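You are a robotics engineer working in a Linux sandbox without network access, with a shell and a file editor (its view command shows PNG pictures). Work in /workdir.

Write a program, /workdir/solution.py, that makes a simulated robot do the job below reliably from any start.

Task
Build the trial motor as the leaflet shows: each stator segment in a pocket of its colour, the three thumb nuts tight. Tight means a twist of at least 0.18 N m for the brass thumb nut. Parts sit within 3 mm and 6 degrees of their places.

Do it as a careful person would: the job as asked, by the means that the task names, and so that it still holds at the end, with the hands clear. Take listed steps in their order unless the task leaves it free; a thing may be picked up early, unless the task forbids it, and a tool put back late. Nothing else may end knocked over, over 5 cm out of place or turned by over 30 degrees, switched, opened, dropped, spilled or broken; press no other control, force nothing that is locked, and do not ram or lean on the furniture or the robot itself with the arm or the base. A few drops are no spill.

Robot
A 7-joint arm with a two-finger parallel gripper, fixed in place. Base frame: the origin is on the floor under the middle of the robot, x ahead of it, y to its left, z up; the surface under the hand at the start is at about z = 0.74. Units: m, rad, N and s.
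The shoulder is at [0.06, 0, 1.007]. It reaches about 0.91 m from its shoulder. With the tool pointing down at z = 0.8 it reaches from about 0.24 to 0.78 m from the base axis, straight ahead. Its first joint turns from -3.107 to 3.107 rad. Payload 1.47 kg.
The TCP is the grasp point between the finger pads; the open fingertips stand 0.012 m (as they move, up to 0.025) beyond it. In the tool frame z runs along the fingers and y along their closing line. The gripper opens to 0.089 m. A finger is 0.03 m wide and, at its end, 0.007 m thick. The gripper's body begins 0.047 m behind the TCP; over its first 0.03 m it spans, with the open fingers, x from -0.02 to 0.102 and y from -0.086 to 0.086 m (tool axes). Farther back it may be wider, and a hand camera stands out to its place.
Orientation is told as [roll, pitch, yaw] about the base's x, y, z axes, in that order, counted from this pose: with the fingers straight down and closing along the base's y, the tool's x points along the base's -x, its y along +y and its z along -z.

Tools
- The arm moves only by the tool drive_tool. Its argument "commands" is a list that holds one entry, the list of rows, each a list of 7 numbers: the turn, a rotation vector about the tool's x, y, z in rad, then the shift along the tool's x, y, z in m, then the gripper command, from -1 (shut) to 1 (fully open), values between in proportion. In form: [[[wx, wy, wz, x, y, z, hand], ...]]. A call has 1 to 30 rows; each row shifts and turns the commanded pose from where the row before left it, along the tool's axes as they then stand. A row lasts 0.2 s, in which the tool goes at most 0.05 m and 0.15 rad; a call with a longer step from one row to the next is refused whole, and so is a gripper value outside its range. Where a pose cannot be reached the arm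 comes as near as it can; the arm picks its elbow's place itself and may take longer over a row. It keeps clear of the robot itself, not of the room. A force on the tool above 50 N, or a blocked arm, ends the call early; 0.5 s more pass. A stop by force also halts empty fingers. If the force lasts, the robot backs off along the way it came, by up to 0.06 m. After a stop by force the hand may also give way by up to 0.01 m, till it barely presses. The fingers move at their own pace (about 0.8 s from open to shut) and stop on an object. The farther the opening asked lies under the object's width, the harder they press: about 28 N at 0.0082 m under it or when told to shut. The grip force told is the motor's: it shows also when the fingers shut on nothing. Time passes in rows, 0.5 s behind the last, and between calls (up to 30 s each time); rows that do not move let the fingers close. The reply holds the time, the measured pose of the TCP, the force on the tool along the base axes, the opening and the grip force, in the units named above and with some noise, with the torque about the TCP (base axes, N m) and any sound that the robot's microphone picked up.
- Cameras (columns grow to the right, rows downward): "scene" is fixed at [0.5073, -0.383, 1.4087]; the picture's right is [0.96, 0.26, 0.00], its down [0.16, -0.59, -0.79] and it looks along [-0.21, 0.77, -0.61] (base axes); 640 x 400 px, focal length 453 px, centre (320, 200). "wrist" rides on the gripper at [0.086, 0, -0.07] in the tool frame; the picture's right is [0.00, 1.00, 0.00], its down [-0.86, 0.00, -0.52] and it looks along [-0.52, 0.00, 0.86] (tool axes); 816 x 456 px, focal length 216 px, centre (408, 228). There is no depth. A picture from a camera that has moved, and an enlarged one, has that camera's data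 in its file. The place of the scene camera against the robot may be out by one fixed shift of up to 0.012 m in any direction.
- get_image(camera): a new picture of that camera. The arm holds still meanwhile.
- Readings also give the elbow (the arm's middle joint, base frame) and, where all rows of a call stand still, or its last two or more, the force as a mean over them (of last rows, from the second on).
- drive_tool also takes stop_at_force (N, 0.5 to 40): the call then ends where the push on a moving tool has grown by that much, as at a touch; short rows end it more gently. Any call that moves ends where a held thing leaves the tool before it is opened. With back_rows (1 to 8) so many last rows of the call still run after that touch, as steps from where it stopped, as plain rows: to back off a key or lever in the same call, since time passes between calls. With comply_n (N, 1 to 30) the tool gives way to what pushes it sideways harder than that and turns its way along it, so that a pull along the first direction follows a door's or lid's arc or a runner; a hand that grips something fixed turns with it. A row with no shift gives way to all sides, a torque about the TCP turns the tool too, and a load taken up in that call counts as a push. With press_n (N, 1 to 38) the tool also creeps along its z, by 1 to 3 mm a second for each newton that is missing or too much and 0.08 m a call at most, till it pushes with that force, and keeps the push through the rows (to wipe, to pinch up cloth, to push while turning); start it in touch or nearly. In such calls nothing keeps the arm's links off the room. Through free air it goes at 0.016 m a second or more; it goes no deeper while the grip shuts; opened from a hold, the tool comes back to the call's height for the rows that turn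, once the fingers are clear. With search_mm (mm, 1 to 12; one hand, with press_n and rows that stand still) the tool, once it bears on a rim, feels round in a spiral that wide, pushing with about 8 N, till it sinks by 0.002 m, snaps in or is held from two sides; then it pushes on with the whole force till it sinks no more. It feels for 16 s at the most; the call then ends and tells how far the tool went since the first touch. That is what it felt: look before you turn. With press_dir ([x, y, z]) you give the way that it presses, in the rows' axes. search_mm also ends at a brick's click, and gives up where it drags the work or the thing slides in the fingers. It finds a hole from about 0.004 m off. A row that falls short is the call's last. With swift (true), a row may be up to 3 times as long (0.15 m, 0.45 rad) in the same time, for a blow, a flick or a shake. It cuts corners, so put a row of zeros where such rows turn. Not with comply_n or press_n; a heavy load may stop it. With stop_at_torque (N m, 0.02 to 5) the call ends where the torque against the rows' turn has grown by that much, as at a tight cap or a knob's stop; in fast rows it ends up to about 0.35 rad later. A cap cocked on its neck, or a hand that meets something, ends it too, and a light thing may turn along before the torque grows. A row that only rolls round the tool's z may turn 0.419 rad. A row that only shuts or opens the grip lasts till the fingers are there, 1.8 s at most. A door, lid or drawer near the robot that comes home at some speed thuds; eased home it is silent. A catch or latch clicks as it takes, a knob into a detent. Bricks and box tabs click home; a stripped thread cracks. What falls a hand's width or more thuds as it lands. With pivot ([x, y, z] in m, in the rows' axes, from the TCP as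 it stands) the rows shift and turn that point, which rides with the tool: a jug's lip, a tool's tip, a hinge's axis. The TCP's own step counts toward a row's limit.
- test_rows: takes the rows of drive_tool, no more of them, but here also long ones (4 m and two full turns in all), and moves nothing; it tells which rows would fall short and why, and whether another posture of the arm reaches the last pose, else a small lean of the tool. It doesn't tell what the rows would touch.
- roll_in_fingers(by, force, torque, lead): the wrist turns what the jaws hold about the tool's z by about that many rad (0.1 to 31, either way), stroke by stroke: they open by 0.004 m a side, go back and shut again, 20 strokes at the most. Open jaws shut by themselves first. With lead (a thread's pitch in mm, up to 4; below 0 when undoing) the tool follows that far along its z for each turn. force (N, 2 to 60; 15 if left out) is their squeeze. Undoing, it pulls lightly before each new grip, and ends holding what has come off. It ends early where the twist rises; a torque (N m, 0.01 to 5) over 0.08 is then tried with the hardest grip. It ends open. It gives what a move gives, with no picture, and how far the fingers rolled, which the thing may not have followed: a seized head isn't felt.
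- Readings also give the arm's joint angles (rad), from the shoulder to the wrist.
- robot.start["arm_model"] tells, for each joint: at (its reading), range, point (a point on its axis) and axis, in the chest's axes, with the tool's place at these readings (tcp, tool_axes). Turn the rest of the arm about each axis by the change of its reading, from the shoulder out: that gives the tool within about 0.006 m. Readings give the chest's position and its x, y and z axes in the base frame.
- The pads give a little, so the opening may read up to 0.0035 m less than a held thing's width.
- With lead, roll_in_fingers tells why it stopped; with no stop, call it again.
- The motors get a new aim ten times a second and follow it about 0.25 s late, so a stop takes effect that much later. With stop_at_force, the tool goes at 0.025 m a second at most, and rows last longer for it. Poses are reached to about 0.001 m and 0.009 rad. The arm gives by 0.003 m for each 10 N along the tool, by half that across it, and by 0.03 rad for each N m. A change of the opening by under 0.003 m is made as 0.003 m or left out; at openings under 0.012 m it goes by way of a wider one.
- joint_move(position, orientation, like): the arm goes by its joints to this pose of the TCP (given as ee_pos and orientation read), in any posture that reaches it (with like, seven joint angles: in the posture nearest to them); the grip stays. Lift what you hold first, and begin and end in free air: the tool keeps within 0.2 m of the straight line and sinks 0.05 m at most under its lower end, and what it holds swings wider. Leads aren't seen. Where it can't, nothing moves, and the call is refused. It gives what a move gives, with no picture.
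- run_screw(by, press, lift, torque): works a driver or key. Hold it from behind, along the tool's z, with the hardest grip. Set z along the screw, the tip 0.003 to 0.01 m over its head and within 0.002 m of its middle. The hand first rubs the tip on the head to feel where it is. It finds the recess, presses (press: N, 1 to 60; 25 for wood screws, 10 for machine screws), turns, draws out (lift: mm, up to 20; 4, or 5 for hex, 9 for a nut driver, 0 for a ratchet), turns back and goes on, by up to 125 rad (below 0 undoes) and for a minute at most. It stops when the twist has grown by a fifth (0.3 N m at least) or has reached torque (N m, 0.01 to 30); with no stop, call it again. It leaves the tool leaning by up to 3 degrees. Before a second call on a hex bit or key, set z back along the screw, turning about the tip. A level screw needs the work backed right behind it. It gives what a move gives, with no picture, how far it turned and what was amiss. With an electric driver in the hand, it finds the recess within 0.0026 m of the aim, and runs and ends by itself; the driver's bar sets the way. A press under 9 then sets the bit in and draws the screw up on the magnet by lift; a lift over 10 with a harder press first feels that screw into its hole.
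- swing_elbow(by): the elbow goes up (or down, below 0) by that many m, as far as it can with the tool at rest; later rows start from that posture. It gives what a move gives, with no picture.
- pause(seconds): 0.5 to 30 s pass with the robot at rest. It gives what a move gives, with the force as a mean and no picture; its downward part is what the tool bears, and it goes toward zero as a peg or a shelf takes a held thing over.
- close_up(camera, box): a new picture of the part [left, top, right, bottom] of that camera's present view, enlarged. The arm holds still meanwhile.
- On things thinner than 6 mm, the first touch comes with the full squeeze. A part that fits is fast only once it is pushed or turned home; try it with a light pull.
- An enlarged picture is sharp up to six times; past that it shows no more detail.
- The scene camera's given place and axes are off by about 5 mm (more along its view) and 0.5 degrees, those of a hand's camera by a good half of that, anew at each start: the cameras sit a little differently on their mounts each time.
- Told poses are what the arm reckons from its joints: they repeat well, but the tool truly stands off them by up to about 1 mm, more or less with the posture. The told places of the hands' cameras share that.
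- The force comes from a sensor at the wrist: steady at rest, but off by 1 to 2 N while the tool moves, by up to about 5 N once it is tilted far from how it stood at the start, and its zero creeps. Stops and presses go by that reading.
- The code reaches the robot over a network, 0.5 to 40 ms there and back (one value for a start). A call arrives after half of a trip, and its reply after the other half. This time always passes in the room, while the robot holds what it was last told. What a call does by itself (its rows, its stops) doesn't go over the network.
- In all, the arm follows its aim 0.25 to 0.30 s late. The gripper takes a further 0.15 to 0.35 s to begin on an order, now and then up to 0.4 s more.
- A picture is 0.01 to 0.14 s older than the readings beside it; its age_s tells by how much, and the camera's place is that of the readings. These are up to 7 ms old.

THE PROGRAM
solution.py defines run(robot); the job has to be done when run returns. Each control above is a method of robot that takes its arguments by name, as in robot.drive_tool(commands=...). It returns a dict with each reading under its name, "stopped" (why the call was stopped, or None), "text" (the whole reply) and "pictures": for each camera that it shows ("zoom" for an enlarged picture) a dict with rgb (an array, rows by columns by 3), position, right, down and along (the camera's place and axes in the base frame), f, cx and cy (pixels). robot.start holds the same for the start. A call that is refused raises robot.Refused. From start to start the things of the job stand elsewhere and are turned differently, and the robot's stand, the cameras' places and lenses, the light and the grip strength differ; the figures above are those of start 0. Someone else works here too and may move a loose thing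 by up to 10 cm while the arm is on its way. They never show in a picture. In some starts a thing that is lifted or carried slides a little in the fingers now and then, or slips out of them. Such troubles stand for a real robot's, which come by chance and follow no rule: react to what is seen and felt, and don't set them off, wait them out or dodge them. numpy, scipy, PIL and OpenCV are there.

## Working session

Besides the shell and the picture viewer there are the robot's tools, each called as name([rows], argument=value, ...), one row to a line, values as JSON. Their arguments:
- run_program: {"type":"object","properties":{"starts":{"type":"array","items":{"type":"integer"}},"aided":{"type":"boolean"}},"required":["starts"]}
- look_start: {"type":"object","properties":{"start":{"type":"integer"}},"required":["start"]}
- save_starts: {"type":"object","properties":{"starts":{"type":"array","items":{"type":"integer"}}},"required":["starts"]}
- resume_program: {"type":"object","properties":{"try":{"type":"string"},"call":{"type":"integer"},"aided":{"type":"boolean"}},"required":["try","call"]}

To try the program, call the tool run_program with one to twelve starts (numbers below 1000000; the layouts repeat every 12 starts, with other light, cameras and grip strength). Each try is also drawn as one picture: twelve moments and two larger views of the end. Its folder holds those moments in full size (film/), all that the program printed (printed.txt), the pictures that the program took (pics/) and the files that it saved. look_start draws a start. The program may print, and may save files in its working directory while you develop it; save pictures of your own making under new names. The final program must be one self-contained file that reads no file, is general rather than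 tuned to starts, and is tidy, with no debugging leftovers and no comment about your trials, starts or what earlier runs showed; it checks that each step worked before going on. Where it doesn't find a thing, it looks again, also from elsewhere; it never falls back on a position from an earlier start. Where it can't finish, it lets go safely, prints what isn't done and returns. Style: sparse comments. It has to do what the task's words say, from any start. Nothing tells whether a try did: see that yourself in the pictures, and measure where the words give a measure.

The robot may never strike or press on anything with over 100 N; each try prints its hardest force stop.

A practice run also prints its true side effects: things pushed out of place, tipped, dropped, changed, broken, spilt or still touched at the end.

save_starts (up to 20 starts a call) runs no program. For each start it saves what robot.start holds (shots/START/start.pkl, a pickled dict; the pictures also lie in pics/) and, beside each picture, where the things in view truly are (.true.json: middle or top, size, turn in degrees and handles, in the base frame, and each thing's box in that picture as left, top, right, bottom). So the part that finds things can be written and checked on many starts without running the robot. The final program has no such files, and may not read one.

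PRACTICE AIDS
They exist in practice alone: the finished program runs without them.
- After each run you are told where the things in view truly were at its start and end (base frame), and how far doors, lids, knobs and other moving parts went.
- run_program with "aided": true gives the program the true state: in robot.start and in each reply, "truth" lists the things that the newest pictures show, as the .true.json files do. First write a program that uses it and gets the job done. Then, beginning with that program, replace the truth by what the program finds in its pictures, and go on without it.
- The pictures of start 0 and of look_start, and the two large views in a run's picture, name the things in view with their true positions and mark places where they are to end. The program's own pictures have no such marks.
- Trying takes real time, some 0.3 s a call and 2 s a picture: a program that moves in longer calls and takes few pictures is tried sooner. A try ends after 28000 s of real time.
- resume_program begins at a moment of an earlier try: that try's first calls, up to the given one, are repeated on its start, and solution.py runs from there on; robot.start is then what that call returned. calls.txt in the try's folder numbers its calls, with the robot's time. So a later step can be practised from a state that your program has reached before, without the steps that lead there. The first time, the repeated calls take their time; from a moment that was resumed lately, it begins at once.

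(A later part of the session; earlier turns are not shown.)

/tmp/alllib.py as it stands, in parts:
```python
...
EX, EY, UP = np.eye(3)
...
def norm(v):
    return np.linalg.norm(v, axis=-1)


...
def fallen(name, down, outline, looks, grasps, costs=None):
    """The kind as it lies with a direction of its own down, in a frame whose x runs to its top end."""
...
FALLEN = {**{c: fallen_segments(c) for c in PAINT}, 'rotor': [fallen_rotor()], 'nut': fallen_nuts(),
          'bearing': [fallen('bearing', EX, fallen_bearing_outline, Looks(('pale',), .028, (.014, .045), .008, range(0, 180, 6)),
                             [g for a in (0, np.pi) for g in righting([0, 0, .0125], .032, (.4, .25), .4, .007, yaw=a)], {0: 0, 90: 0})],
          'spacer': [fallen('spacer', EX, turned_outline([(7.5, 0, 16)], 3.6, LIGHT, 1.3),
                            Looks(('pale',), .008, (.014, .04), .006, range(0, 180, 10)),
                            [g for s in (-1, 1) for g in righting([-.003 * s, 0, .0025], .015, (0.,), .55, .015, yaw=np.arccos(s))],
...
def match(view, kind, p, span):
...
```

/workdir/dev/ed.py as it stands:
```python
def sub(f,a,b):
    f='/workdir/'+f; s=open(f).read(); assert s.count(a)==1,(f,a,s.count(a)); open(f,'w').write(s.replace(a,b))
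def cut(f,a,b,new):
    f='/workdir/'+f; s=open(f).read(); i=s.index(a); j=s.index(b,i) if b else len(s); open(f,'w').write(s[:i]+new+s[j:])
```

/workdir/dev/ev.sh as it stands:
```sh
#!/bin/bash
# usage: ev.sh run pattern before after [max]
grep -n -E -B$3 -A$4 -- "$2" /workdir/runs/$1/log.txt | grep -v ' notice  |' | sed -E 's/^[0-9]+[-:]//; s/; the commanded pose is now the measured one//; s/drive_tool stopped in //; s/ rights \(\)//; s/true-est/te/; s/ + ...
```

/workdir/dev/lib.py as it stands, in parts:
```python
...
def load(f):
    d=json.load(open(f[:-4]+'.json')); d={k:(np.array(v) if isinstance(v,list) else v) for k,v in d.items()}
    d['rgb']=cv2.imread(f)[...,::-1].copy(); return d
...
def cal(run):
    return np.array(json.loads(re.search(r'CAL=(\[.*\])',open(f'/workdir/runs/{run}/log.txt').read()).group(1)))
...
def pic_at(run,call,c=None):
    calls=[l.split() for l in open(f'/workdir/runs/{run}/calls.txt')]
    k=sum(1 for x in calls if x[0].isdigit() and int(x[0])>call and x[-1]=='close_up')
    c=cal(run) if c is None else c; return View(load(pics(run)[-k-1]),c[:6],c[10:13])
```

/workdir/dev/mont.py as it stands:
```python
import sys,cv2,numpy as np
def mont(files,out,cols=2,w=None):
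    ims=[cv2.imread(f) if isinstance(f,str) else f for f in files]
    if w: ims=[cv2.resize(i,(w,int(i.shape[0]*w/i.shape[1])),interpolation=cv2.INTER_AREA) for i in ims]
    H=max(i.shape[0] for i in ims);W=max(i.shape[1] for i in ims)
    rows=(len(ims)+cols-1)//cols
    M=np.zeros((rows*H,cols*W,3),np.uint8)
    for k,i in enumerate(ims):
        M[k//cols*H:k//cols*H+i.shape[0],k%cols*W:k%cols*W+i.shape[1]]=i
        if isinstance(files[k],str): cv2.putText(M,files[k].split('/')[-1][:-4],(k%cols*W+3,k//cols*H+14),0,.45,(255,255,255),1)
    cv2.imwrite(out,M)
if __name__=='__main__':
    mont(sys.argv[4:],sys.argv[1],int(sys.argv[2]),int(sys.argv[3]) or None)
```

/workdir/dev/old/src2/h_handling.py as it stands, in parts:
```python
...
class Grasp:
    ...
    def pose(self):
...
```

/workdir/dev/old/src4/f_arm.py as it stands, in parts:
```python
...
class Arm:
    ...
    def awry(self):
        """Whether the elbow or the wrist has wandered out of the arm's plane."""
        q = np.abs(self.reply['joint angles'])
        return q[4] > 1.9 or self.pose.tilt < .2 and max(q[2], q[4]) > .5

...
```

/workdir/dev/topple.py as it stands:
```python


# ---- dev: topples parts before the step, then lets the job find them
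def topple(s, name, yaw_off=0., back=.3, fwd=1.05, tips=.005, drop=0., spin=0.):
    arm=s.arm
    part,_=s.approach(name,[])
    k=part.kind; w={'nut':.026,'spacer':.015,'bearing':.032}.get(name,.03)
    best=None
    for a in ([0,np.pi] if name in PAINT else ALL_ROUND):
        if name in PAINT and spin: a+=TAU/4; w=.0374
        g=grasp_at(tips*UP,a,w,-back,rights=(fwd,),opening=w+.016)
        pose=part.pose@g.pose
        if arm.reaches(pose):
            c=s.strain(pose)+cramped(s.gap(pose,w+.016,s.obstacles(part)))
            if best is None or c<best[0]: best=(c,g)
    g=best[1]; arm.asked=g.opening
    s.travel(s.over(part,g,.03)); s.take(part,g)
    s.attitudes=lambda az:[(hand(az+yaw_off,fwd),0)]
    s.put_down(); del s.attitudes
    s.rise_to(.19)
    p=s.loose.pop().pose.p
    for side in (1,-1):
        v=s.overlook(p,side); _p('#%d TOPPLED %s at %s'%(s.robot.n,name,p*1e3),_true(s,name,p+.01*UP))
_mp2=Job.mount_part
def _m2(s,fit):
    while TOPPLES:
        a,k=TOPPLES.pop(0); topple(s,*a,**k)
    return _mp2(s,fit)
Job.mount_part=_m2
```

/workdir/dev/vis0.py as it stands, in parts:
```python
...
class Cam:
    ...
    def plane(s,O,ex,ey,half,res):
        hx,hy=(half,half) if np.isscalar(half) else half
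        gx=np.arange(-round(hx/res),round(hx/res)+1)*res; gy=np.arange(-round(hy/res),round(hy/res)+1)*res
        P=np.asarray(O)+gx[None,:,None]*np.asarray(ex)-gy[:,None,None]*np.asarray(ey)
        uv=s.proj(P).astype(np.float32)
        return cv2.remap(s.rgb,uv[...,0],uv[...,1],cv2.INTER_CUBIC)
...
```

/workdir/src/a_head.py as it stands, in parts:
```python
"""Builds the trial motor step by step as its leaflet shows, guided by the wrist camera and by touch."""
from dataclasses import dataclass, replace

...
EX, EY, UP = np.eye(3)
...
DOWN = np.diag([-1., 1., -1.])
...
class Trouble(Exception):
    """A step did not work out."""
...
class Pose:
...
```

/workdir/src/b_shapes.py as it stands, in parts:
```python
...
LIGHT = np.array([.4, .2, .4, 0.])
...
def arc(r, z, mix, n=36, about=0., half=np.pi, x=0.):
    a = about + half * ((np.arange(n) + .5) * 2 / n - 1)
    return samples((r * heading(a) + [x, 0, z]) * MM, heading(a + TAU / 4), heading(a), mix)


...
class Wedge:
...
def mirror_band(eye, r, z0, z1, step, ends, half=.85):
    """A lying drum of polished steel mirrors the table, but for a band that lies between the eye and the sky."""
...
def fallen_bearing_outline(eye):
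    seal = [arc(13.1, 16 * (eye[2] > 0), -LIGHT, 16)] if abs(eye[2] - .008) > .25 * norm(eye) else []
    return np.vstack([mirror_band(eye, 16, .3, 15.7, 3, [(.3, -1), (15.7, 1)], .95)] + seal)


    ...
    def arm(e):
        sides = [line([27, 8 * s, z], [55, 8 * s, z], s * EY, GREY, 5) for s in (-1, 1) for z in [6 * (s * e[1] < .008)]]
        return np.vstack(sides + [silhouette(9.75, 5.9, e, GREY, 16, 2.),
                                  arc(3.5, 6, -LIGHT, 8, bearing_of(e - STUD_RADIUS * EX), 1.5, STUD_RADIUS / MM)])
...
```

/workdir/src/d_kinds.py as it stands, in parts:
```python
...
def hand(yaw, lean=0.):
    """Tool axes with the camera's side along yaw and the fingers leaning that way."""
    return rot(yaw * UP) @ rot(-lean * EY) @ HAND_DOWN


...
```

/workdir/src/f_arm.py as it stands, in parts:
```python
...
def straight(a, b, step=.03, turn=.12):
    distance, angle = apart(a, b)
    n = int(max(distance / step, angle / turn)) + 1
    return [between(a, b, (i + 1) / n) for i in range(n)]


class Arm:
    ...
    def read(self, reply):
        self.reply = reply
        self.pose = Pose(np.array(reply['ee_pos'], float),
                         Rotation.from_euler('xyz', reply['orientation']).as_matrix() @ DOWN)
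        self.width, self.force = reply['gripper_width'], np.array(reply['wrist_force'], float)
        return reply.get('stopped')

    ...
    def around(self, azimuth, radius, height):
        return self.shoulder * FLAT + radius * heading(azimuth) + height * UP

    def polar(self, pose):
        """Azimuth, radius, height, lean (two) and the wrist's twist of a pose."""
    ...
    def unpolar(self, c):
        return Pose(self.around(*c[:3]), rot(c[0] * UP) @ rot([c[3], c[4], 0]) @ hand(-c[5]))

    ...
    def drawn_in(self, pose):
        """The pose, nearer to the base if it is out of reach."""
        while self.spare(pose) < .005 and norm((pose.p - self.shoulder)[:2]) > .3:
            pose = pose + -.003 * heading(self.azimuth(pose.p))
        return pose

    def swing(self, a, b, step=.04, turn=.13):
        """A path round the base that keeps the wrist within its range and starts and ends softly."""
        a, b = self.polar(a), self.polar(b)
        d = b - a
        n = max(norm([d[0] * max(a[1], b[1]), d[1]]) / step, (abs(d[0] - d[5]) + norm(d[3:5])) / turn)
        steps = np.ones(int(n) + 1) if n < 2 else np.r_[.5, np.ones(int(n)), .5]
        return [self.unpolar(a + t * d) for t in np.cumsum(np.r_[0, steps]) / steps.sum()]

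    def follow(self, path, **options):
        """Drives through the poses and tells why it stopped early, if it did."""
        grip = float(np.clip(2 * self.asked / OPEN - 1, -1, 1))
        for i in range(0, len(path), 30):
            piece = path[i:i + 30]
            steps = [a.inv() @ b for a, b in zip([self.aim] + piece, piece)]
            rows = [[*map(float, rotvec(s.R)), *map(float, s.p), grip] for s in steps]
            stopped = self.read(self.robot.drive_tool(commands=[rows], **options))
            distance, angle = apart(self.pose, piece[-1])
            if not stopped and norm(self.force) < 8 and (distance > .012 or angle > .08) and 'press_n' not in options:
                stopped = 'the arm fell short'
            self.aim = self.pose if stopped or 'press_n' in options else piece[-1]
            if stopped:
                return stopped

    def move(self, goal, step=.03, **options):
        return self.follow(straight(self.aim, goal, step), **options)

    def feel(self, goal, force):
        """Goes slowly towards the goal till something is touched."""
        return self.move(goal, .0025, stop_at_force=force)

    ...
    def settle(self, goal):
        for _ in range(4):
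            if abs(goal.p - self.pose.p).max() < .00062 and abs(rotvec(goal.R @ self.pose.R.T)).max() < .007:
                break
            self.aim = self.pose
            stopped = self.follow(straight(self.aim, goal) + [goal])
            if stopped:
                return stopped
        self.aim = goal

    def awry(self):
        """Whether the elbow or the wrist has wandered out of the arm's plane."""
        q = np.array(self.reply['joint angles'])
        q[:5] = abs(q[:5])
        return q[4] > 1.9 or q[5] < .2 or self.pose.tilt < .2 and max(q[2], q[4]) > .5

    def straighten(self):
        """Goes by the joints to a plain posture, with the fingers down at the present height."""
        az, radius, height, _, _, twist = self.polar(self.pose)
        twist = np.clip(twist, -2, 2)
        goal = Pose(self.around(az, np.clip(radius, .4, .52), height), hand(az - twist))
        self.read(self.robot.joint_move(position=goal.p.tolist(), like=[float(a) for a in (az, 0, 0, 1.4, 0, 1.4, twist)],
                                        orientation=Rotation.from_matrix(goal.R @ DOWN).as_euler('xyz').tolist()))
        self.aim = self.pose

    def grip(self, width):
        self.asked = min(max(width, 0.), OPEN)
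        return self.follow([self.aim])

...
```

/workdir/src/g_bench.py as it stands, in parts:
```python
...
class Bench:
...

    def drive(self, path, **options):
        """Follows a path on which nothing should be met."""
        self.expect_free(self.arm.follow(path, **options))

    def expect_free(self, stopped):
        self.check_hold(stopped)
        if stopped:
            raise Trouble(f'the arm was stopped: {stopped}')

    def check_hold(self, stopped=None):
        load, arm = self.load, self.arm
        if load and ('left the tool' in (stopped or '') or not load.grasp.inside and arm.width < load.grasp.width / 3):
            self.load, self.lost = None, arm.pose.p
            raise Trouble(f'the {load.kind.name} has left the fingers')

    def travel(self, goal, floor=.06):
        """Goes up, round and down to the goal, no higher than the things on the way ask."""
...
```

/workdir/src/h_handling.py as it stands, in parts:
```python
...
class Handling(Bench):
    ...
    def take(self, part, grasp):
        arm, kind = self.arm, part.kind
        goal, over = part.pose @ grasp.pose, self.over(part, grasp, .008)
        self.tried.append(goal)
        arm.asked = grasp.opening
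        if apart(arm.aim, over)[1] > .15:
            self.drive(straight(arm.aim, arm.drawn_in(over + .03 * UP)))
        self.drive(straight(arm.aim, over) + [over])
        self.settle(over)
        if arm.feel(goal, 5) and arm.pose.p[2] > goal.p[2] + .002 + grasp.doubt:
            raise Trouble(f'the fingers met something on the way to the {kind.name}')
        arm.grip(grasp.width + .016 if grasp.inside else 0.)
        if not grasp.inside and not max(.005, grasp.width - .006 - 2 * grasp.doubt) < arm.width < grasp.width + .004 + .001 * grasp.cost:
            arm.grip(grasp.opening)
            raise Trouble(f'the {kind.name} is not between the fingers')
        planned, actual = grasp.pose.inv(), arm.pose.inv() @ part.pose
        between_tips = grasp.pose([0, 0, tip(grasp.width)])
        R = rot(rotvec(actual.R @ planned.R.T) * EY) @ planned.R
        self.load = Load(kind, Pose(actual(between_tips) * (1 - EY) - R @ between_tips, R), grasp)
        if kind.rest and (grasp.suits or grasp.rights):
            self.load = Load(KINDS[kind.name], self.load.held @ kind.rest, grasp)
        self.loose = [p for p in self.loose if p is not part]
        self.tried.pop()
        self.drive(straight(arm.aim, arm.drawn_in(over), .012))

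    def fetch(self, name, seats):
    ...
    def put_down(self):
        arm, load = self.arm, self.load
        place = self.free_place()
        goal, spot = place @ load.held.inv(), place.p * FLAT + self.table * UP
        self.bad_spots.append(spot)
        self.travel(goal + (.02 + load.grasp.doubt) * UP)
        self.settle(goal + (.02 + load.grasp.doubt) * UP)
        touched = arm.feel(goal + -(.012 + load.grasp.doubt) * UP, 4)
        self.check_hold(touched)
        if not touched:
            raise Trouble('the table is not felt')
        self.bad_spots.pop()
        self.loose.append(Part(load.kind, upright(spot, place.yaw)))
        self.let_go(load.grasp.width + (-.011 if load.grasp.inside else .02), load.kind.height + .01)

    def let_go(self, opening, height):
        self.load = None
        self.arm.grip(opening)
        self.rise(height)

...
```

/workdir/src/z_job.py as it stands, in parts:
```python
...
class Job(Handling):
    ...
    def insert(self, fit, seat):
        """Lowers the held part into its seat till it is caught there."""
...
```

```bash
cd /workdir/dev; sed -i 's/    g=best\[1\]; arm.asked=g.opening/    if best is None: return\n    g=best[1]; arm.asked=g.opening/' topple.py; cat > t11.py <<'EOF'
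from lib import *
c=cal('023_start0'); p=np.array([.1495,.524,.74])
vs=[pic_at('025_start0',k,c) for k in (396,399,420,462,467,470,507,519,530)]+[pic_at('026_start0',k,c) for k in (450,454,516)]
for ch,zs,half in ((.3,16,.95),(.3,15.5,.95),(.6,16,.95),(.6,15.5,.95),(.6,15.5,.85),(0,16,.95),(0,15.5,.95),(.3,15.,.95)):
    def ol(eye):
        seal = [arc(13.1, zs if eye[2] > 0 else 16-zs, -LIGHT, 16)] if abs(eye[2] - .008) > .25 * norm(eye) else []
        return np.vstack([mirror_band(eye, 16, ch, 16-ch, 3, [(ch, -1), (16-ch, 1)], half)] + seal)
    K=fallen('bearing',EX,ol,FALLEN['bearing'][0].looks,[])
    print(ch,zs,half,np.array([match(v,K,p,.008).score for v in vs]))
EOF
python3 t11.py; cd ..; dev/ev.sh 027_start0 'RAISES|TOPPLED' 1 0 30 | cut -c1-140;  grep -B1 -A1 -m1 "^#$(grep -m1 -o -E '^#[0-9]+ t[0-9]+ [a-z_]+ RAISES' runs/027_start0/log.txt | cut -d' ' -f1 | tr -d '#') " runs/027_start0/trace.txt | sed -E 's/ +/ /g'
```

```text
0.3 16 0.95 [0.97 0.7  1.   0.7  0.77 1.   0.9  0.97 0.87 0.46 0.87 0.63]
0.3 15.5 0.95 [0.97 0.7  1.   0.76 0.77 1.   0.9  0.97 0.87 0.61 0.87 0.72]
0.6 16 0.95 [0.73 0.5  0.77 0.72 0.5  0.8  0.53 0.87 0.7  0.48 0.53 0.67]
0.6 15.5 0.95 [0.73 0.5  0.77 0.67 0.5  0.8  0.53 0.87 0.7  0.39 0.53 0.57]
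0.6 15.5 0.85 [0.6  0.57 0.53 0.63 0.52 0.67 0.53 0.7  0.67 0.54 0.53 0.48]
0 16 0.95 [0.94 0.84 1.   0.75 0.75 0.97 0.62 0.97 0.81 0.69 0.84 0.77]
0 15.5 0.95 [0.94 0.84 1.   0.79 0.56 0.97 0.62 0.97 0.81 0.73 0.84 0.81]
0.3 15.0 0.95 [0.97 0.7  1.   0.7  0.77 1.   0.9  0.97 0.87 0.54 0.87 0.65]
 ~~ #90 out of reach, approached as far as the arm can: row 2 (row 2: the arm would meet the robot's body; short by 0.017 m and 0.0 rad)
#90 t164 put_down RAISES the arm was stopped: the arm fell short [467.8 222.8 789.8] w50.4
--
 joint_move #114 [ 1.5 0. 0.2 1.8 -0. 1.3 0. ]
#116 TOPPLED red at [ 18.1 529.6 739.8] te [ 0.9 -21.6 5.2] yaw 4.0 tilt 90
#119 TOPPLED red at [ 18.1 529.6 739.8] te [ 0.9 -21.6 5.2] yaw 4.0 tilt 90
--
#132 t270 put_down red100(85,578) q[ 0.1 -2. 2.6]
#135 TOPPLED red at [ 85.1 578.4 739.8] te [-14.1 -19.4 5.2] yaw 144.0 tilt 90
#138 TOPPLED red at [ 85.1 578.4 739.8] te [-14.1 -19.4 5.2] yaw 144.0 tilt 90
#89 163.4 drive 1 [467.6 222.9 770.4] [ -0.1 60.3 -151.4] F [-0.4 0.1 0.2] T [-2. -2. -5.] w50.4 g0 q 1.96 0.96 -1.14 2.63 3.06 0.86 -2.12 
#90 164.4 drive 4 [467.8 222.8 789.8] [ -0.1 60.2 -151.5] F [-0.4 0.1 0. ] T [-1. -6. -6.] w50.4 g0 q 2.01 0.92 -1.22 2.65 3.00 0.82 -2.11 
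#91 166.8 drive 8 [467.9 222.1 929.8] [ -0.1 60.2 -151.5] F [-0.4 0.1 0. ] T [-1. -5. -5.] w50.4 g0 q 2.58 0.51 -1.98 2.62 2.64 0.38 -2.24 
```

```bash
cd /workdir/dev; cat > /tmp/e.py <<'EOF'
import sys; sys.path.insert(0,'/workdir/dev')
from ed import *
A,B,D,F,G,H,Z=('src/'+f for f in ('a_head.py','b_shapes.py','d_kinds.py','f_arm.py','g_bench.py','h_handling.py','z_job.py'))
sub(B,"arc(13.1, 16 * (eye[2] > 0), -LIGHT, 16)","arc(13.1, 15.5 if eye[2] > 0 else .5, -LIGHT, 16)")
sub(B,"mirror_band(eye, 16, .3, 15.7, 3, [(.3, -1), (15.7, 1)], .95)","mirror_band(eye, 16, 0, 16, 3, [(.15, -1), (15.85, 1)], .95)")
cut(F,"    def swing(self","    def follow",'''    def swing(self, a, b, step=.04, turn=.13):
        """A path round the base that starts and ends softly; the hand leans only a little while the wrist twists."""
        a, b = self.polar(a), self.polar(b)
        knots = np.array([a, a, b, b])
        if abs(a[5] - b[5]) > .15:
            knots[1:3, 3:5] *= .35 / np.maximum(norm(knots[1:3, 3:5]), .35)[:, None]
        d = np.diff(knots, axis=0)
        marks = np.cumsum(np.r_[0, 1e-6 + np.maximum(np.hypot(d[:, 0] * max(a[1], b[1]), d[:, 1]) / step,
                                                     (abs(d[:, 0] - d[:, 5]) + norm(d[:, 3:5])) / turn)])
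        n = int(marks[-1])
        steps = np.ones(n + 1) if n < 2 else np.r_[.5, np.ones(n), .5]
        at = np.cumsum(np.r_[0, steps]) / steps.sum() * marks[-1]
        return [self.unpolar(c) for c in np.array([np.interp(at, marks, column) for column in knots.T]).T]

''')
EOF
python3 /tmp/e.py; cd ..;  cat dev/topple.py > /tmp/x.py; echo "TOPPLES=[(('red',),dict(back=.45,tips=.02)),(('red',),dict(back=.45,tips=.02,spin=1)),(('red',),dict(back=.45,tips=.02,spin=1)),(('yellow',),dict(back=.45,tips=.02)),(('yellow',),dict(back=.45,tips=.02,spin=1)),(('yellow',),dict(back=.45,tips=.02))]" >> /tmp/x.py; dev/resume.sh 023_start0 73 7 /tmp/x.py
```

```text
1949 solution.py
```

resume_program(try="023_start0", call=73, aided=true)

```text
start 0: the program ran to its end; ended at 1022 s after 443 calls; force stops 1, the hardest at 57 N; side effects: none; picture: runs/028_start0/film.png
truly, at the start (base frame, m): trial motor housing middle [0.308, 0.449, 0.794], turned -45.0 degrees; red stator segment middle [0.45, 0.518, 0.762], turned -33.0 degrees; yellow stator segment middle [0.125, 0.451, 0.762], turned -56.0 degrees; blue stator segment middle [0.125, 0.668, 0.762], turned -125.0 degrees; red stator segment middle [0.214, 0.609, 0.762], turned -87.0 degrees; yellow stator segment middle [0.214, 0.704, 0.762], turned -6.0 degrees; blue stator segment middle [-0.052, 0.567, 0.762], turned -65.0 degrees; red stator segment middle [0.091, 0.533, 0.762], turned 35.0 degrees; yellow stator segment middle [0.347, 0.639, 0.762], turned -59.0 degrees; blue stator segment middle [0.052, 0.685, 0.762], turned -120.0 degrees; motor bearing middle [0.02, 0.504, 0.748], turned 162.0 degrees; motor bearing middle [0.237, 0.367, 0.748], turned 118.0 degrees; magnet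 rotor middle [0.629, 0.214, 0.799], turned 55.0 degrees; terminal ring middle [0.337, 0.265, 0.749], turned 153.0 degrees; three-armed end shield middle [0.506, 0.388, 0.749], turned 25.0 degrees; white spacer middle [0.463, 0.162, 0.748], turned 165.0 degrees
truly, at the end (base frame, m): trial motor housing middle [0.308, 0.449, 0.794], turned -45.0 degrees; red stator segment middle [0.318, 0.41, 0.792], turned -165.0 degrees; yellow stator segment middle [0.34, 0.426, 0.792], turned -125.0 degrees; blue stator segment middle [0.125, 0.668, 0.762], turned -125.0 degrees; red stator segment middle [0.337, 0.478, 0.792], turned -45.0 degrees; yellow stator segment middle [0.311, 0.49, 0.792], turned -5.0 degrees; blue stator segment middle [-0.052, 0.567, 0.762], turned -65.0 degrees; red stator segment middle [0.268, 0.459, 0.792], turned 75.0 degrees; yellow stator segment middle [0.27, 0.432, 0.792], turned 115.0 degrees; blue stator segment middle [0.052, 0.685, 0.762], turned -120.0 degrees; motor bearing middle [0.308, 0.449, 0.77], turned 145.0 degrees; motor bearing middle [0.237, 0.367, 0.748], turned 118.0 degrees; magnet rotor middle [0.629, 0.214, 0.799], turned 55.0 degrees; terminal ring middle [0.337, 0.265, 0.749], turned 153.0 degrees; three-armed end shield middle [0.506, 0.388, 0.749], turned 25.0 degrees; white spacer middle [0.463, 0.162, 0.748], turned 165.0 degrees
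Trying again, as the arm was stopped: stopped in row 2: the force on the tool passed its limit at 57 N (the readings are from after the stop); the commanded pose is now the measured one.
Trying again, as it found no way there; nothing moved.
Trying again, as the yellow has slid in the fingers.
```

```bash
cd /workdir; grep -v -E 'notice|TOPPLED|joint_move #|inspect|foot' runs/028_start0/log.txt | sed -E 's/ rights \(\)//; s/true-est/te/; s/ +/ /g; s/; the commanded.*//' | cut -c1-150 | head -90; n=$(grep -m1 -o -E '!! #[0-9]+ drive_tool stopped in row 2: the force' runs/028_start0/log.txt | grep -o -E '#[0-9]+'); grep -B4 -A2 "^$n " runs/028_start0/trace.txt | sed -E 's/ +/ /g' | cut -c1-170
```

```text
#78 t140 approach red92(449,517) lean 0.00 tw 1.5 cost 0.0 open 46 suits 0 te [0.7 0. 0. ] yaw -33.0 tilt 0
#84 t152 take w30.0 F[-0.5 0.1 -1.6] q[0.1 0.4 1.2]
#90 t165 put_down red100(505,242) q[ 0. -0. -0.]
#100 t188 approach red92(90,533) lean 0.00 tw -2.2 cost 0.0 open 46 suits 0 te [ 0.2 -0. 0.1] yaw 35.0 tilt 0
#107 t205 take w37.2 F[-0.3 -0.1 -1.4] q[-0.1 -0.2 -0.5]
#111 t216 put_down red100(18,529) q[ 0.2 0.1 -0.1]
#121 t239 approach red93(213,608) lean 0.00 tw -0.3 cost 0.0 open 46 suits 0 te [0. 0.4 0. ] yaw -87.0 tilt 0
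#128 t255 take w36.4 F[-0.4 0. -2. ] q[-0. -0.6 -1.3]
 !! #132 drive_tool stopped in row 2: the force on the tool passed its limit at 57 N (the readings are from after the stop); the c
#132 t264 put_down RAISES the arm was stopped: stopped in row 2: the force on the tool passed its limit at 57 N (the readings are from after the stop)
#140 t279 put_down red100(527,255) q[-0.6 -0.1 0.4]
#145 t290 approach yel92(124,451) lean 0.00 tw -0.7 cost 0.0 open 46 suits 0 te [ 0.5 -0. 0.1] yaw -56.0 tilt 0
#150 t301 take w30.0 F[-0.1 0.1 -1.6] q[ 0.2 -0.4 -0.4]
#155 t312 put_down yel100(124,528) q[-0.2 -0. 0.1]
#165 t334 approach yel92(347,638) lean 0.00 tw -1.0 cost 0.0 open 46 suits 0 te [-0.2 0.4 0.1] yaw -59.0 tilt 0
#167 t336 approach yel92(347,638) lean 0.00 tw -1.0 cost 0.0 open 46 suits 0 te [-0.4 0.3 0.1] yaw -59.0 tilt 0
#173 t352 take w30.0 F[ 0. -0.1 -1.6] q[-0.3 0.8 1.6]
#179 t367 put_down yel100(163,597) q[ 0.2 0. -0.1]
#187 ---- red
#197 t411 find_stray none
#199 t417 approach red/1/62(510,246) lean 0.00 tw 0.1 cost 2.0 open 47 suits 0 te [0.8 1. 0.1] yaw 116.0 tilt 90
#203 t424 take w29.1 F[-0.2 -0.1 -1.9] q[-0.2 0.1 -0. ]
#209 t438 put_down red/1/100(517,45) q[-0.7 0.3 1.9]
#213 t449 approach red/1/63(516,44) lean 0.22 tw -1.0 cost 0.0 open 52 suits 0 rights (1.05,) te [0.6 0.6 0.1] yaw -24.0 tilt 90
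#221 t462 take w34.8 F[-0.2 0.3 -2. ] q[-0. -0.2 -0.8]
#226 t474 put_down red100(535,46) q[ 0.2 0. -0.1]
#230 t484 approach red91(530,45) lean 0.00 tw 1.6 cost 0.0 open 46 suits 1 te [0.1 0.3 0.1] yaw -84.0 tilt 0
#238 t494 take w30.0 F[ 0.2 0.1 -2.1] q[-0. 0. 1.6]
#240 t499 measure_load 0.77 0.66 d[-0.1 0.3 -0.3] r[ 0. -0. -0.1] w30.0 te [ 0. 0.1 -0. ] yaw -45.0 tilt 1
#251 ---- red
#253 t518 approach red/3/72(464,221) lean 0.00 tw 1.4 cost 0.0 open 60 suits 0 te [ 1.9 -1. -5.4] yaw -51.0 tilt 90
#257 t527 take w44.0 F[ 0.2 0.2 -1.6] q[ 0.1 -0. 1.4]
#263 t541 put_down red/3/100(485,232) q[ 0.4 -0.2 -1.4]
#265 t546 approach red/3/91(485,232) lean 0.43 tw 0.1 cost 0.0 open 46 suits 0 rights (1.05,) te [-0.5 2. -5.4] yaw 118.0 tilt 90
#271 t556 take w30.0 F[-0.1 -0.1 -1.4] q[ 0.2 -0.4 0.4]
#279 t570 put_down red100(149,523) q[ 1.3 -2.9 2.5]
#283 t579 approach red87(158,521) lean 0.00 tw 0.2 cost 0.0 open 46 suits 1 te [0. 0.1 0.1] yaw -112.0 tilt 0
#288 t586 take w30.0 F[-0.1 0.1 -2.1] q[ 0. -0. 0.2]
#290 t590 measure_load 0.73 0.54 d[ 0. 0.4 -0.2] r[-0. -0.1 0.1] w30.0 te [-0.4 -0. -0.2] yaw -165.0 tilt 0
#298 ---- red
#316 t627 take_stock 16 shi85(498,378) rin100(349,265) rot100(628,214) red/0/91(18,509) yel/4/97(118,505) blu95(51,684) blu83(124,668) yel/3/68(159,57
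#319 t646 approach red/0/73(18,509) lean 0.00 tw 1.6 cost 0.0 open 60 suits 0 te [ 0. -0.5 -0. ] yaw 4.0 tilt 90
#326 t658 take w44.0 F[ 0.3 0.6 -2.3] q[ 0.7 -0.5 1.9]
#332 t671 put_down red/0/100(72,584) q[ 1.1 -0.9 -1. ]
#333 ---- red
#336 t681 approach red/0/96(71,584) lean 0.35 tw 0.0 cost 0.0 open 53 suits 0 rights (1.05, 0.92) te [0.1 0.7 0.1] yaw 179.0 tilt 90
#342 t692 take w37.2 F[-0.1 0. -2.5] q[-0.1 0. -0. ]
#346 t701 put_down red100(72,578) q[ 0.1 0.1 -0.1]
#350 t711 approach red93(71,579) lean 0.00 tw -1.6 cost 0.0 open 46 suits 1 te [ 0.1 -0.4 0.1] yaw 179.0 tilt 0
#355 t719 take w30.0 F[-0.2 0.4 -1.9] q[ 0.2 -0.1 -1.5]
#357 t724 measure_load 0.76 d[-0.8 -0.4 -0.3] r[ 0. -0.1 -0.1] w30.0 te [-0.1 0.4 -0.1] yaw 75.0 tilt 0
#364 ---- yellow
#368 t746 approach yel/3/75(159,575) lean 0.00 tw -1.6 cost 0.0 open 60 suits 0 te [ 1.2 -0.2 -5.5] yaw -10.0 tilt 90
#372 t756 take w44.0 F[-0.4 0.3 -1.9] q[ 0.1 -0.1 -1.5]
#376 t767 put_down yel/3/100(193,594) q[-0.2 0.2 0.4]
#378 t772 approach yel/3/87(193,594) lean 0.43 tw -1.0 cost 0.0 open 46 suits 0 rights (1.05,) te [-0.8 -1.5 -5.4] yaw -132.0 tilt 90
#387 t784 take w30.0 F[-0.3 0.2 -1.7] q[-0.2 -0.5 -0.5]
#393 t798 put_down yel100(67,584) q[ 0.6 -2.3 2.5]
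#397 t806 approach yel71(69,587) lean 0.00 tw 0.5 cost 0.0 open 46 suits 1 te [-1.4 -1.9 0.1] yaw -118.0 tilt 0
#403 t816 take w30.0 F[-0.2 0. -1.7] q[ 0. -0. 0.5]
#405 t820 measure_load SLID 0.47 0.80 d[-1.1 0.3 -1.3] r[-0.4 0.4 0.1] w30.0 te [-0.8 -1.1 -1.2] yaw -125.0 tilt 0
#409 t829 put_down yel100(196,596) q[-0.2 0.1 1.5]
#410 ---- yellow
#412 t833 approach yel92(195,596) lean 0.00 tw 1.6 cost 0.0 open 46 suits 1 te [ 0.7 -0.1 0.1] yaw 168.0 tilt 0
#417 t841 take w30.0 F[ 0.1 0. -1.7] q[-0.1 0.1 1.5]
#419 t845 measure_load 0.79 d[ 0.2 0.8 -0.2] r[ 0.1 -0.1 -0.3] w30.0 te [ 0.4 0.4 -0.5] yaw 115.0 tilt 1
#429 ---- yellow
#431 t864 approach yel98(214,704) lean 0.35 tw 0.3 cost 1.7 open 51 suits 0 te [-0.5 -0.2 0.1] yaw -6.0 tilt 0
#435 t872 take w35.2 F[-0.1 0.4 -1.8] q[-0. -0.1 0.4]
#439 t880 put_down yel100(195,594) q[ 0.1 -0.1 0.1]
#441 t885 approach yel88(194,594) lean 0.00 tw 1.2 cost 0.0 open 46 suits 1 te [ 0.1 -0.4 0. ] yaw 7.0 tilt 0
#445 t891 take w30.0 F[-0.2 0.3 -1.7] q[-0.1 0.1 1.2]
#447 t894 measure_load 0.82 0.82 d[-1.1 -0. -0.2] r[ 0.1 -0.1 -0.7] w30.0 te [0.6 0.1 0.1] yaw -5.0 tilt 0
#455 ---- yellow
#457 t909 approach yel/4/66(119,505) lean 0.00 tw 1.5 cost 0.0 open 60 suits 0 te [-2.2 0.5 -5.3] yaw -4.0 tilt 90
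#462 t918 take w44.0 F[ 0.1 0.1 -1.7] q[-0.1 0.1 1.5]
#467 t932 put_down yel/4/100(121,506) q[ 0.3 -0.2 -1.5]
#469 t936 approach yel/4/90(120,506) lean 0.43 tw -0.1 cost 0.0 open 46 suits 0 rights (1.05,) te [ 2.6 -0.4 -5.4] yaw 173.0 tilt 90
#476 t950 take w30.0 F[-0.2 0.5 -1.5] q[ 0.2 0.2 -0.3]
#481 t961 put_down yel100(124,523) q[ 0.7 0.2 -0.5]
#485 t969 approach yel92(124,527) lean 0.00 tw -0.1 cost 0.0 open 46 suits 0 te [0.5 0. 0.1] yaw 90.0 tilt 0
#489 t976 take w30.0 F[-0.1 0.3 -1.8] q[ 0.1 -0. -0.1]
#496 t989 put_down yel100(126,531) q[ 0.3 -0.2 -1.5]
#499 t997 approach yel92(125,531) lean 0.00 tw 1.6 cost 0.0 open 46 suits 1 te [ 0.2 -0.1 0.2] yaw 173.0 tilt 0
#504 t1004 take w30.0 F[-0.3 0.4 -1.9] q[-0.2 0.1 1.5]
#506 t1008 measure_load 0.78 d[-0.5 0. -0.2] r[-0. -0.1 -0. ] w30.0 te [-0.3 0.5 -0.3] yaw -125.0 tilt 0
#515 ---- blue
cpu 56
#128 254.6 drive 4 [205.2 608. 820.7] [ 0.2 -25.9 2.5] F [-0.4 0. -2. ] T [ 0. -7. 0.] w36.4 g28 q 1.47 0.65 -0.01 1.61 -0.58 0.89 -1.35 
#129 261.1 drive 29 [ 20.9 490.4 795. ] [ 0.1 61.3 -85.4] F [ 0.1 -2.9 14.6] T [13. -5. -3.] w36.4 g28 q 1.80 0.70 -0.15 2.63 -0.02 -1.26 0.10 
#130 262.0 drive 2 [ 20.9 490.6 794.9] [ 0.1 61.2 -85.5] F [ 0.6 -7.2 30.3] T [26. -5. -3.] w36.4 g28 q 1.79 0.70 -0.15 2.63 -0.02 -1.26 0.10 
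#131 263.0 drive 2 [ 20.9 490.8 794.8] [ 0.1 61.5 -85.6] F [ 0.5 -8.7 44.4] T [32. -1. 1.] w36.4 g27 q 1.79 0.71 -0.14 2.63 -0.01 -1.26 0.10 
#132 263.9 drive 2 [ 21. 492.2 794.7] [ -0.7 61.1 -85.8] F [-0.1 0.2 0.1] T [ 3. -5. -4.] w36.9 g28 q 1.80 0.70 -0.16 2.63 -0.04 -1.25 0.12 stopped in row 2: the force on
#133 269.6 drive 25 [495.4 236. 799.5] [ -1.2 62. -152.6] F [-0.4 0.1 23.8] T [ 29. -14. -1.] w36.9 g28 q 1.01 0.79 -0.54 2.62 -0.08 -1.28 0.42 
#134 270.5 drive 2 [497.7 237.6 798.8] [ -0.3 62.3 -151.8] F [ 5.3 1.5 40.8] T [ 55. -43. -6.] w36.9 g28 q 1.01 0.80 -0.53 2.62 -0.07 -1.28 0.41 
```

```bash
cd /workdir/dev; cat > /tmp/e.py <<'EOF'
import sys; sys.path.insert(0,'/workdir/dev')
from ed import *
A,B,D,F,G,H,Z=('src/'+f for f in ('a_head.py','b_shapes.py','d_kinds.py','f_arm.py','g_bench.py','h_handling.py','z_job.py'))
sub(F,"the hand leans only a little while the wrist twists.","the hand tips over only in the arm's plane.")
sub(F,"""        if abs(a[5] - b[5]) > .15:
            knots[1:3, 3:5] *= .35 / np.maximum(norm(knots[1:3, 3:5]), .35)[:, None]
""","""        if abs(a[4] - b[4]) > .3:
            knots[1:3, 3] = 0.
""")
sub(F,"""        q = np.array(self.reply['joint angles'])
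        q[:5] = abs(q[:5])
        return q[4] > 1.9 or q[5] < .2 or self""","""        q = np.abs(self.reply['joint angles'])
        return q[4] > 1.9 or self""")
cut(F,"        goal = Pose(self.around(az, np.clip(radius, .4, .52)","    def grip(self",'''        for higher in (0, .08):
            goal = Pose(self.around(az, np.clip(radius, .4, .52), height + higher), hand(az - twist))
            with suppress(self.robot.Refused):
                self.read(self.robot.joint_move(position=goal.p.tolist(), like=[float(a) for a in (az, 0, 0, 1.4, 0, 1.4, twist)],
                                                orientation=Rotation.from_matrix(goal.R @ DOWN).as_euler('xyz').tolist()))
                break
        self.aim = self.pose

''')
sub(A,"from dataclasses","from contextlib import suppress\nfrom dataclasses")
sub(F,"            stopped = self.follow(straight(self.aim, goal) + [goal])\n","            stopped = self.glide(straight(self.aim, goal) + [goal])\n")
sub(F,"    def move(self, goal",'''    def glide(self, path):
        """Follows a path through free air."""
        stopped = self.follow(path)
        if not stopped and norm(self.force) > 12:
            stopped, self.aim = 'something is in the way', self.pose
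        return stopped

    def move(self, goal''')
sub(G,'''    def drive(self, path, **options):
        """Follows a path on which nothing should be met."""
        self.expect_free(self.arm.follow(path, **options))''','''    def drive(self, path):
        self.expect_free(self.arm.glide(path))''')
sub(H,"        self.drive(straight(arm.aim, arm.drawn_in(over), .012))\n","""        stuck = arm.move(arm.drawn_in(over), .005, stop_at_force=20)
        self.check_hold(stuck)
        if stuck:
            self.let_go(grasp.opening, .05)
            raise Trouble(f'the {kind.name} does not come up')
""")
cut(H,"        self.travel(goal + (.02 + load.grasp.doubt) * UP)","        self.bad_spots.pop()",'''        self.travel(goal + .05 * UP)
        self.settle(goal + .05 * UP)
        margin = .012 + load.grasp.doubt
        touched = arm.feel(goal + -margin * UP, 4)
        self.check_hold(touched)
        if not touched or arm.pose.p[2] > goal.p[2] + margin:
            raise Trouble('the table is not felt where it should be')
''')
EOF
python3 /tmp/e.py; cd ..; grep -B1 -A1 '^#33[23] ' runs/028_start0/trace.txt | sed -E 's/ +/ /g' | cut -c1-170; dev/build.sh dev/log.py
```

```text
#331 669.9 drive 1 [ 72.8 584.7 772.2] [ 0.2 0. -1.2] F [-0.1 0.4 -0.6] T [-4. -3. 1.] w63.6 g0 q 0.73 1.01 1.06 1.68 -0.99 1.08 -1.00 
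#332 671.2 drive 4 [ 73.3 584.5 811.8] [ 0.1 0. -1.2] F [ 0.1 0.1 -0.5] T [ 0. -1. 0.] w63.6 g0 q 0.71 0.95 1.11 1.67 -0.93 1.14 -1.03 
#333 674.2 drive 12 [ 72.7 585.2 1029.7] [ 0.1 0. -1.2] F [-0.1 0.4 -0.3] T [-5. -4. 0.] w53.2 g0 q 0.74 0.74 1.30 1.32 -0.71 1.58 -1.17 
#334 676.4 joint 0 [ 71.3 519.3 1029.9] [-0.1 0.2 -1.3] F [-0.3 0.2 -0.8] T [-2. -6. 1.] w53.6 g0 q 1.48 0.14 0.07 1.69 -0.01 1.31 -1.57 
1931 solution.py
```

run_program(starts=[6,1,7,11], aided=true)

```text
start 6: the program ran to its end; ended at 1234 s after 648 calls; force stops 0; side effects: none; picture: runs/029_start6/film.png
truly, at the start (base frame, m): trial motor housing middle [0.378, 0.449, 0.794], turned -45.0 degrees; red stator segment middle [0.221, 0.427, 0.762], turned -35.0 degrees; yellow stator segment middle [0.294, 0.251, 0.762], turned -129.0 degrees; blue stator segment middle [0.015, 0.661, 0.762], turned -30.0 degrees; red stator segment middle [0.333, 0.675, 0.762], turned 76.0 degrees; yellow stator segment middle [0.175, 0.39, 0.762], turned -96.0 degrees; blue stator segment middle [0.445, 0.589, 0.762], turned 31.0 degrees; red stator segment middle [0.16, 0.811, 0.762], turned 131.0 degrees; yellow stator segment middle [0.258, 0.725, 0.762], turned 5.0 degrees; blue stator segment middle [0.484, 0.542, 0.762], turned -9.0 degrees; motor bearing middle [0.281, 0.346, 0.748], turned -173.0 degrees; motor bearing middle [0.16, 0.53, 0.748], turned 113.0 degrees; magnet rotor middle [0.788, 0.199, 0.764], turned -119.0 degrees; terminal ring middle [0.431, 0.208, 0.749], turned -177.0 degrees; three-armed end shield middle [0.573, 0.37, 0.749], turned -73.0 degrees; white spacer middle [0.724, 0.355, 0.748], turned -71.0 degrees
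truly, at the end (base frame, m): trial motor housing middle [0.378, 0.449, 0.794], turned -45.0 degrees; red stator segment middle [0.407, 0.479, 0.792], turned -45.0 degrees; yellow stator segment middle [0.382, 0.49, 0.792], turned -5.0 degrees; blue stator segment middle [0.42, 0.453, 0.792], turned -85.0 degrees; red stator segment middle [0.338, 0.459, 0.792], turned 75.0 degrees; yellow stator segment middle [0.412, 0.425, 0.792], turned -125.0 degrees; blue stator segment middle [0.355, 0.483, 0.792], turned 35.0 degrees; red stator segment middle [0.389, 0.409, 0.792], turned -165.0 degrees; yellow stator segment middle [0.341, 0.432, 0.792], turned 115.0 degrees; blue stator segment middle [0.361, 0.412, 0.792], turned 155.0 degrees; motor bearing middle [0.379, 0.449, 0.77], turned -159.0 degrees; motor bearing middle [0.159, 0.526, 0.748], turned 118.0 degrees; magnet rotor middle [0.169, 0.634, 0.799], turned 43.0 degrees; terminal ring middle [0.431, 0.208, 0.749], turned -177.0 degrees; three-armed end shield middle [0.573, 0.37, 0.749], turned -73.0 degrees; white spacer middle [0.724, 0.355, 0.748], turned -71.0 degrees
Trying again, as the red is not between the fingers.
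Trying again, as the yellow has slid in the fingers.
Trying again, as the rotor has slid in the fingers.
Trying again, as the rotor has slid in the fingers.
Trying again, as the rotor does not go into its seat.
Trying again, as the rotor does not go into its seat.
Trying again, as the table is not felt where it should be.
Trying again, as the rotor has left the fingers.
Trying again, as the rotor does not go into its seat.
Trying again, as the rotor does not go into its seat.
Trying again, as the rotor does not go into its seat.
Trying again, as the rotor has left the fingers.
Stopped, as the step with the rotor keeps failing. Not done: rotor, ring, spacer, spacer, spacer, shield, bearing, nut, nut, nut, the last check of the nuts.

start 1: the program ran to its end; ended at 1557 s after 629 calls; force stops 0; side effects: none; picture: runs/029_start1/film.png
truly, at the start (base frame, m): trial motor housing middle [0.535, 0.15, 0.794], turned -90.0 degrees; red stator segment middle [0.42, 0.212, 0.762], turned -99.0 degrees; yellow stator segment middle [0.383, 0.305, 0.762], turned -13.0 degrees; blue stator segment middle [0.502, 0.421, 0.762], turned -105.0 degrees; red stator segment middle [0.569, 0.39, 0.762], turned 73.0 degrees; yellow stator segment middle [0.426, 0.424, 0.762], turned -61.0 degrees; blue stator segment middle [0.607, 0.588, 0.762], turned 0.0 degrees; red stator segment middle [0.411, 0.585, 0.762], turned -130.0 degrees; yellow stator segment middle [0.461, 0.318, 0.762], turned -121.0 degrees; blue stator segment middle [0.653, 0.437, 0.762], turned 59.0 degrees; motor bearing middle [0.645, 0.244, 0.748], turned 135.0 degrees; motor bearing middle [0.339, 0.195, 0.748], turned 38.0 degrees; magnet rotor middle [0.811, -0.165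, 0.799], turned -84.0 degrees; terminal ring middle [0.392, 0.06, 0.749], turned 0.0 degrees; three-armed end shield middle [0.58, -0.021, 0.749], turned -162.0 degrees; white spacer middle [0.648, -0.147, 0.748], turned 160.0 degrees
truly, at the end (base frame, m): trial motor housing middle [0.535, 0.15, 0.794], turned -90.0 degrees; red stator segment middle [0.575, 0.15, 0.792], turned -90.0 degrees; yellow stator segment middle [0.497, 0.163, 0.792], turned 70.0 degrees; blue stator segment middle [0.567, 0.123, 0.792], turned -130.0 degrees; red stator segment middle [0.515, 0.185, 0.792], turned 30.0 degrees; yellow stator segment middle [0.567, 0.176, 0.792], turned -50.0 degrees; blue stator segment middle [0.497, 0.136, 0.792], turned 110.0 degrees; red stator segment middle [0.515, 0.114, 0.792], turned 150.0 degrees; yellow stator segment middle [0.542, 0.109, 0.792], turned -170.0 degrees; blue stator segment middle [0.543, 0.19, 0.792], turned -10.0 degrees; motor bearing middle [0.536, 0.15, 0.852], turned 131.0 degrees; magnet rotor middle [0.536, 0.15, 0.819], turned -55.0 degrees; terminal ring middle [0.542, 0.161, 0.822], turned 30.0 degrees; three-armed end shield middle [0.523, 0.15, 0.843], turned 150.0 degrees; white spacer middle [0.523, 0.084, 0.826], turned -92.0 degrees; brass thumb nut middle [0.523, 0.084, 0.848], turned 108.0 degrees
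Trying again, as the yellow has slid in the fingers.
Trying again, as the yellow has left the fingers.
Trying again, as the yellow has left the fingers.
Trying again, as the blue has slid in the fingers.
Trying again, as the fingers met something on the way to the ring.
Trying again, as the ring has slid in the fingers.
Trying again, as the nut has left the fingers.
The motor is built, and its nuts are tight.

start 7: the program ran to its end; ended at 1777 s after 743 calls; force stops 0; side effects: none; picture: runs/029_start7/film.png
truly, at the start (base frame, m): trial motor housing middle [0.414, 0.414, 0.794], turned -45.0 degrees; red stator segment middle [0.238, 0.634, 0.762], turned 121.0 degrees; yellow stator segment middle [0.321, 0.57, 0.762], turned 26.0 degrees; blue stator segment middle [0.502, 0.554, 0.762], turned -83.0 degrees; red stator segment middle [0.313, 0.287, 0.762], turned -131.0 degrees; yellow stator segment middle [0.433, 0.667, 0.762], turned 62.0 degrees; blue stator segment middle [0.137, 0.629, 0.762], turned 50.0 degrees; red stator segment middle [0.281, 0.382, 0.762], turned 45.0 degrees; yellow stator segment middle [0.027, 0.658, 0.762], turned 42.0 degrees; blue stator segment middle [0.184, 0.516, 0.762], turned 130.0 degrees; motor bearing middle [0.035, 0.563, 0.748], turned 45.0 degrees; motor bearing middle [0.574, 0.285, 0.748], turned 141.0 degrees; magnet rotor middle [0.69, 0.284, 0.799], turned -120.0 degrees; terminal ring middle [0.47, 0.207, 0.749], turned -30.0 degrees; three-armed end shield middle [0.606, 0.422, 0.749], turned -113.0 degrees; white spacer middle [0.645, 0.137, 0.748], turned 85.0 degrees
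truly, at the end (base frame, m): trial motor housing middle [0.414, 0.414, 0.794], turned -45.0 degrees; red stator segment middle [0.443, 0.443, 0.792], turned -45.0 degrees; yellow stator segment middle [0.417, 0.454, 0.792], turned -5.0 degrees; blue stator segment middle [0.454, 0.417, 0.792], turned -85.0 degrees; red stator segment middle [0.424, 0.375, 0.792], turned -165.0 degrees; yellow stator segment middle [0.376, 0.397, 0.792], turned 115.0 degrees; blue stator segment middle [0.39, 0.447, 0.792], turned 35.0 degrees; red stator segment middle [0.374, 0.424, 0.792], turned 75.0 degrees; yellow stator segment middle [0.447, 0.39, 0.792], turned -126.0 degrees; blue stator segment middle [0.396, 0.377, 0.792], turned 155.0 degrees; motor bearing middle [0.414, 0.414, 0.852], turned 165.0 degrees; magnet rotor middle [0.414, 0.414, 0.819], turned -100.0 degrees; terminal ring middle [0.425, 0.409, 0.822], turned -45.0 degrees; three-armed end shield middle [0.426, 0.409, 0.843], turned -45.0 degrees; white spacer middle [0.442, 0.474, 0.826], turned -31.0 degrees; brass thumb nut middle [0.442, 0.474, 0.848], turned 148.0 degrees
Trying again, as the yellow has left the fingers.
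Trying again, as the yellow has slid in the fingers.
Trying again, as the yellow is not between the fingers.
Trying again, as the ring has slid in the fingers.
Trying again, as the ring has slid in the fingers.
Trying again, as the shield has slid in the fingers.
Trying again, as the nut has left the fingers.
Trying again, as the nut has left the fingers.
Trying again, as the nut has left the fingers.
The motor is built, and its nuts are tight.

start 11: the program ran to its end; ended at 1637 s after 657 calls; force stops 0; side effects: none; picture: runs/029_start11/film.png
truly, at the start (base frame, m): trial motor housing middle [0.414, 0.414, 0.794], turned -45.0 degrees; red stator segment middle [0.247, 0.491, 0.762], turned 47.0 degrees; yellow stator segment middle [0.284, 0.691, 0.762], turned 11.0 degrees; blue stator segment middle [0.373, 0.692, 0.762], turned 157.0 degrees; red stator segment middle [0.122, 0.695, 0.762], turned -52.0 degrees; yellow stator segment middle [0.496, 0.496, 0.762], turned -33.0 degrees; blue stator segment middle [0.192, 0.414, 0.762], turned 89.0 degrees; red stator segment middle [0.337, 0.556, 0.762], turned -137.0 degrees; yellow stator segment middle [0.13, 0.54, 0.762], turned -91.0 degrees; blue stator segment middle [0.427, 0.602, 0.762], turned -24.0 degrees; motor bearing middle [0.117, 0.469, 0.748], turned -120.0 degrees; motor bearing middle [0.323, 0.635, 0.748], turned -67.0 degrees; magnet rotor middle [0.797, 0.163, 0.799], turned 37.0 degrees; terminal ring middle [0.423, 0.241, 0.749], turned 138.0 degrees; three-armed end shield middle [0.598, 0.351, 0.749], turned 120.0 degrees; white spacer middle [0.491, 0.065, 0.748], turned 36.0 degrees
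truly, at the end (base frame, m): trial motor housing middle [0.414, 0.414, 0.794], turned -45.0 degrees; red stator segment middle [0.375, 0.424, 0.792], turned 76.0 degrees; yellow stator segment middle [0.376, 0.397, 0.792], turned 115.0 degrees; blue stator segment middle [0.396, 0.377, 0.792], turned 155.0 degrees; red stator segment middle [0.443, 0.443, 0.792], turned -44.0 degrees; yellow stator segment middle [0.418, 0.455, 0.792], turned -5.0 degrees; blue stator segment middle [0.389, 0.447, 0.792], turned 35.0 degrees; red stator segment middle [0.424, 0.375, 0.792], turned -165.0 degrees; yellow stator segment middle [0.447, 0.39, 0.792], turned -125.0 degrees; blue stator segment middle [0.454, 0.417, 0.792], turned -84.0 degrees; motor bearing middle [0.413, 0.414, 0.852], turned -150.0 degrees; magnet rotor middle [0.413, 0.414, 0.819], turned 55.0 degrees; terminal ring middle [0.405, 0.406, 0.822], turned -165.0 degrees; three-armed end shield middle [0.403, 0.405, 0.843], turned -165.0 degrees; white spacer middle [0.452, 0.358, 0.826], turned 132.0 degrees; brass thumb nut middle [0.442, 0.474, 0.848], turned -151.0 degrees
Trying again, as the bearing has left the fingers.
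Trying again, as the red has slid in the fingers.
Trying again, as the red has left the fingers.
Trying again, as the yellow has left the fingers.
Trying again, as the ring has slid in the fingers.
Trying again, as the ring has slid in the fingers.
Trying again, as the shield has left the fingers.
Trying again, as the nut has slid in the fingers.
The motor is built, and its nuts are tight.
```

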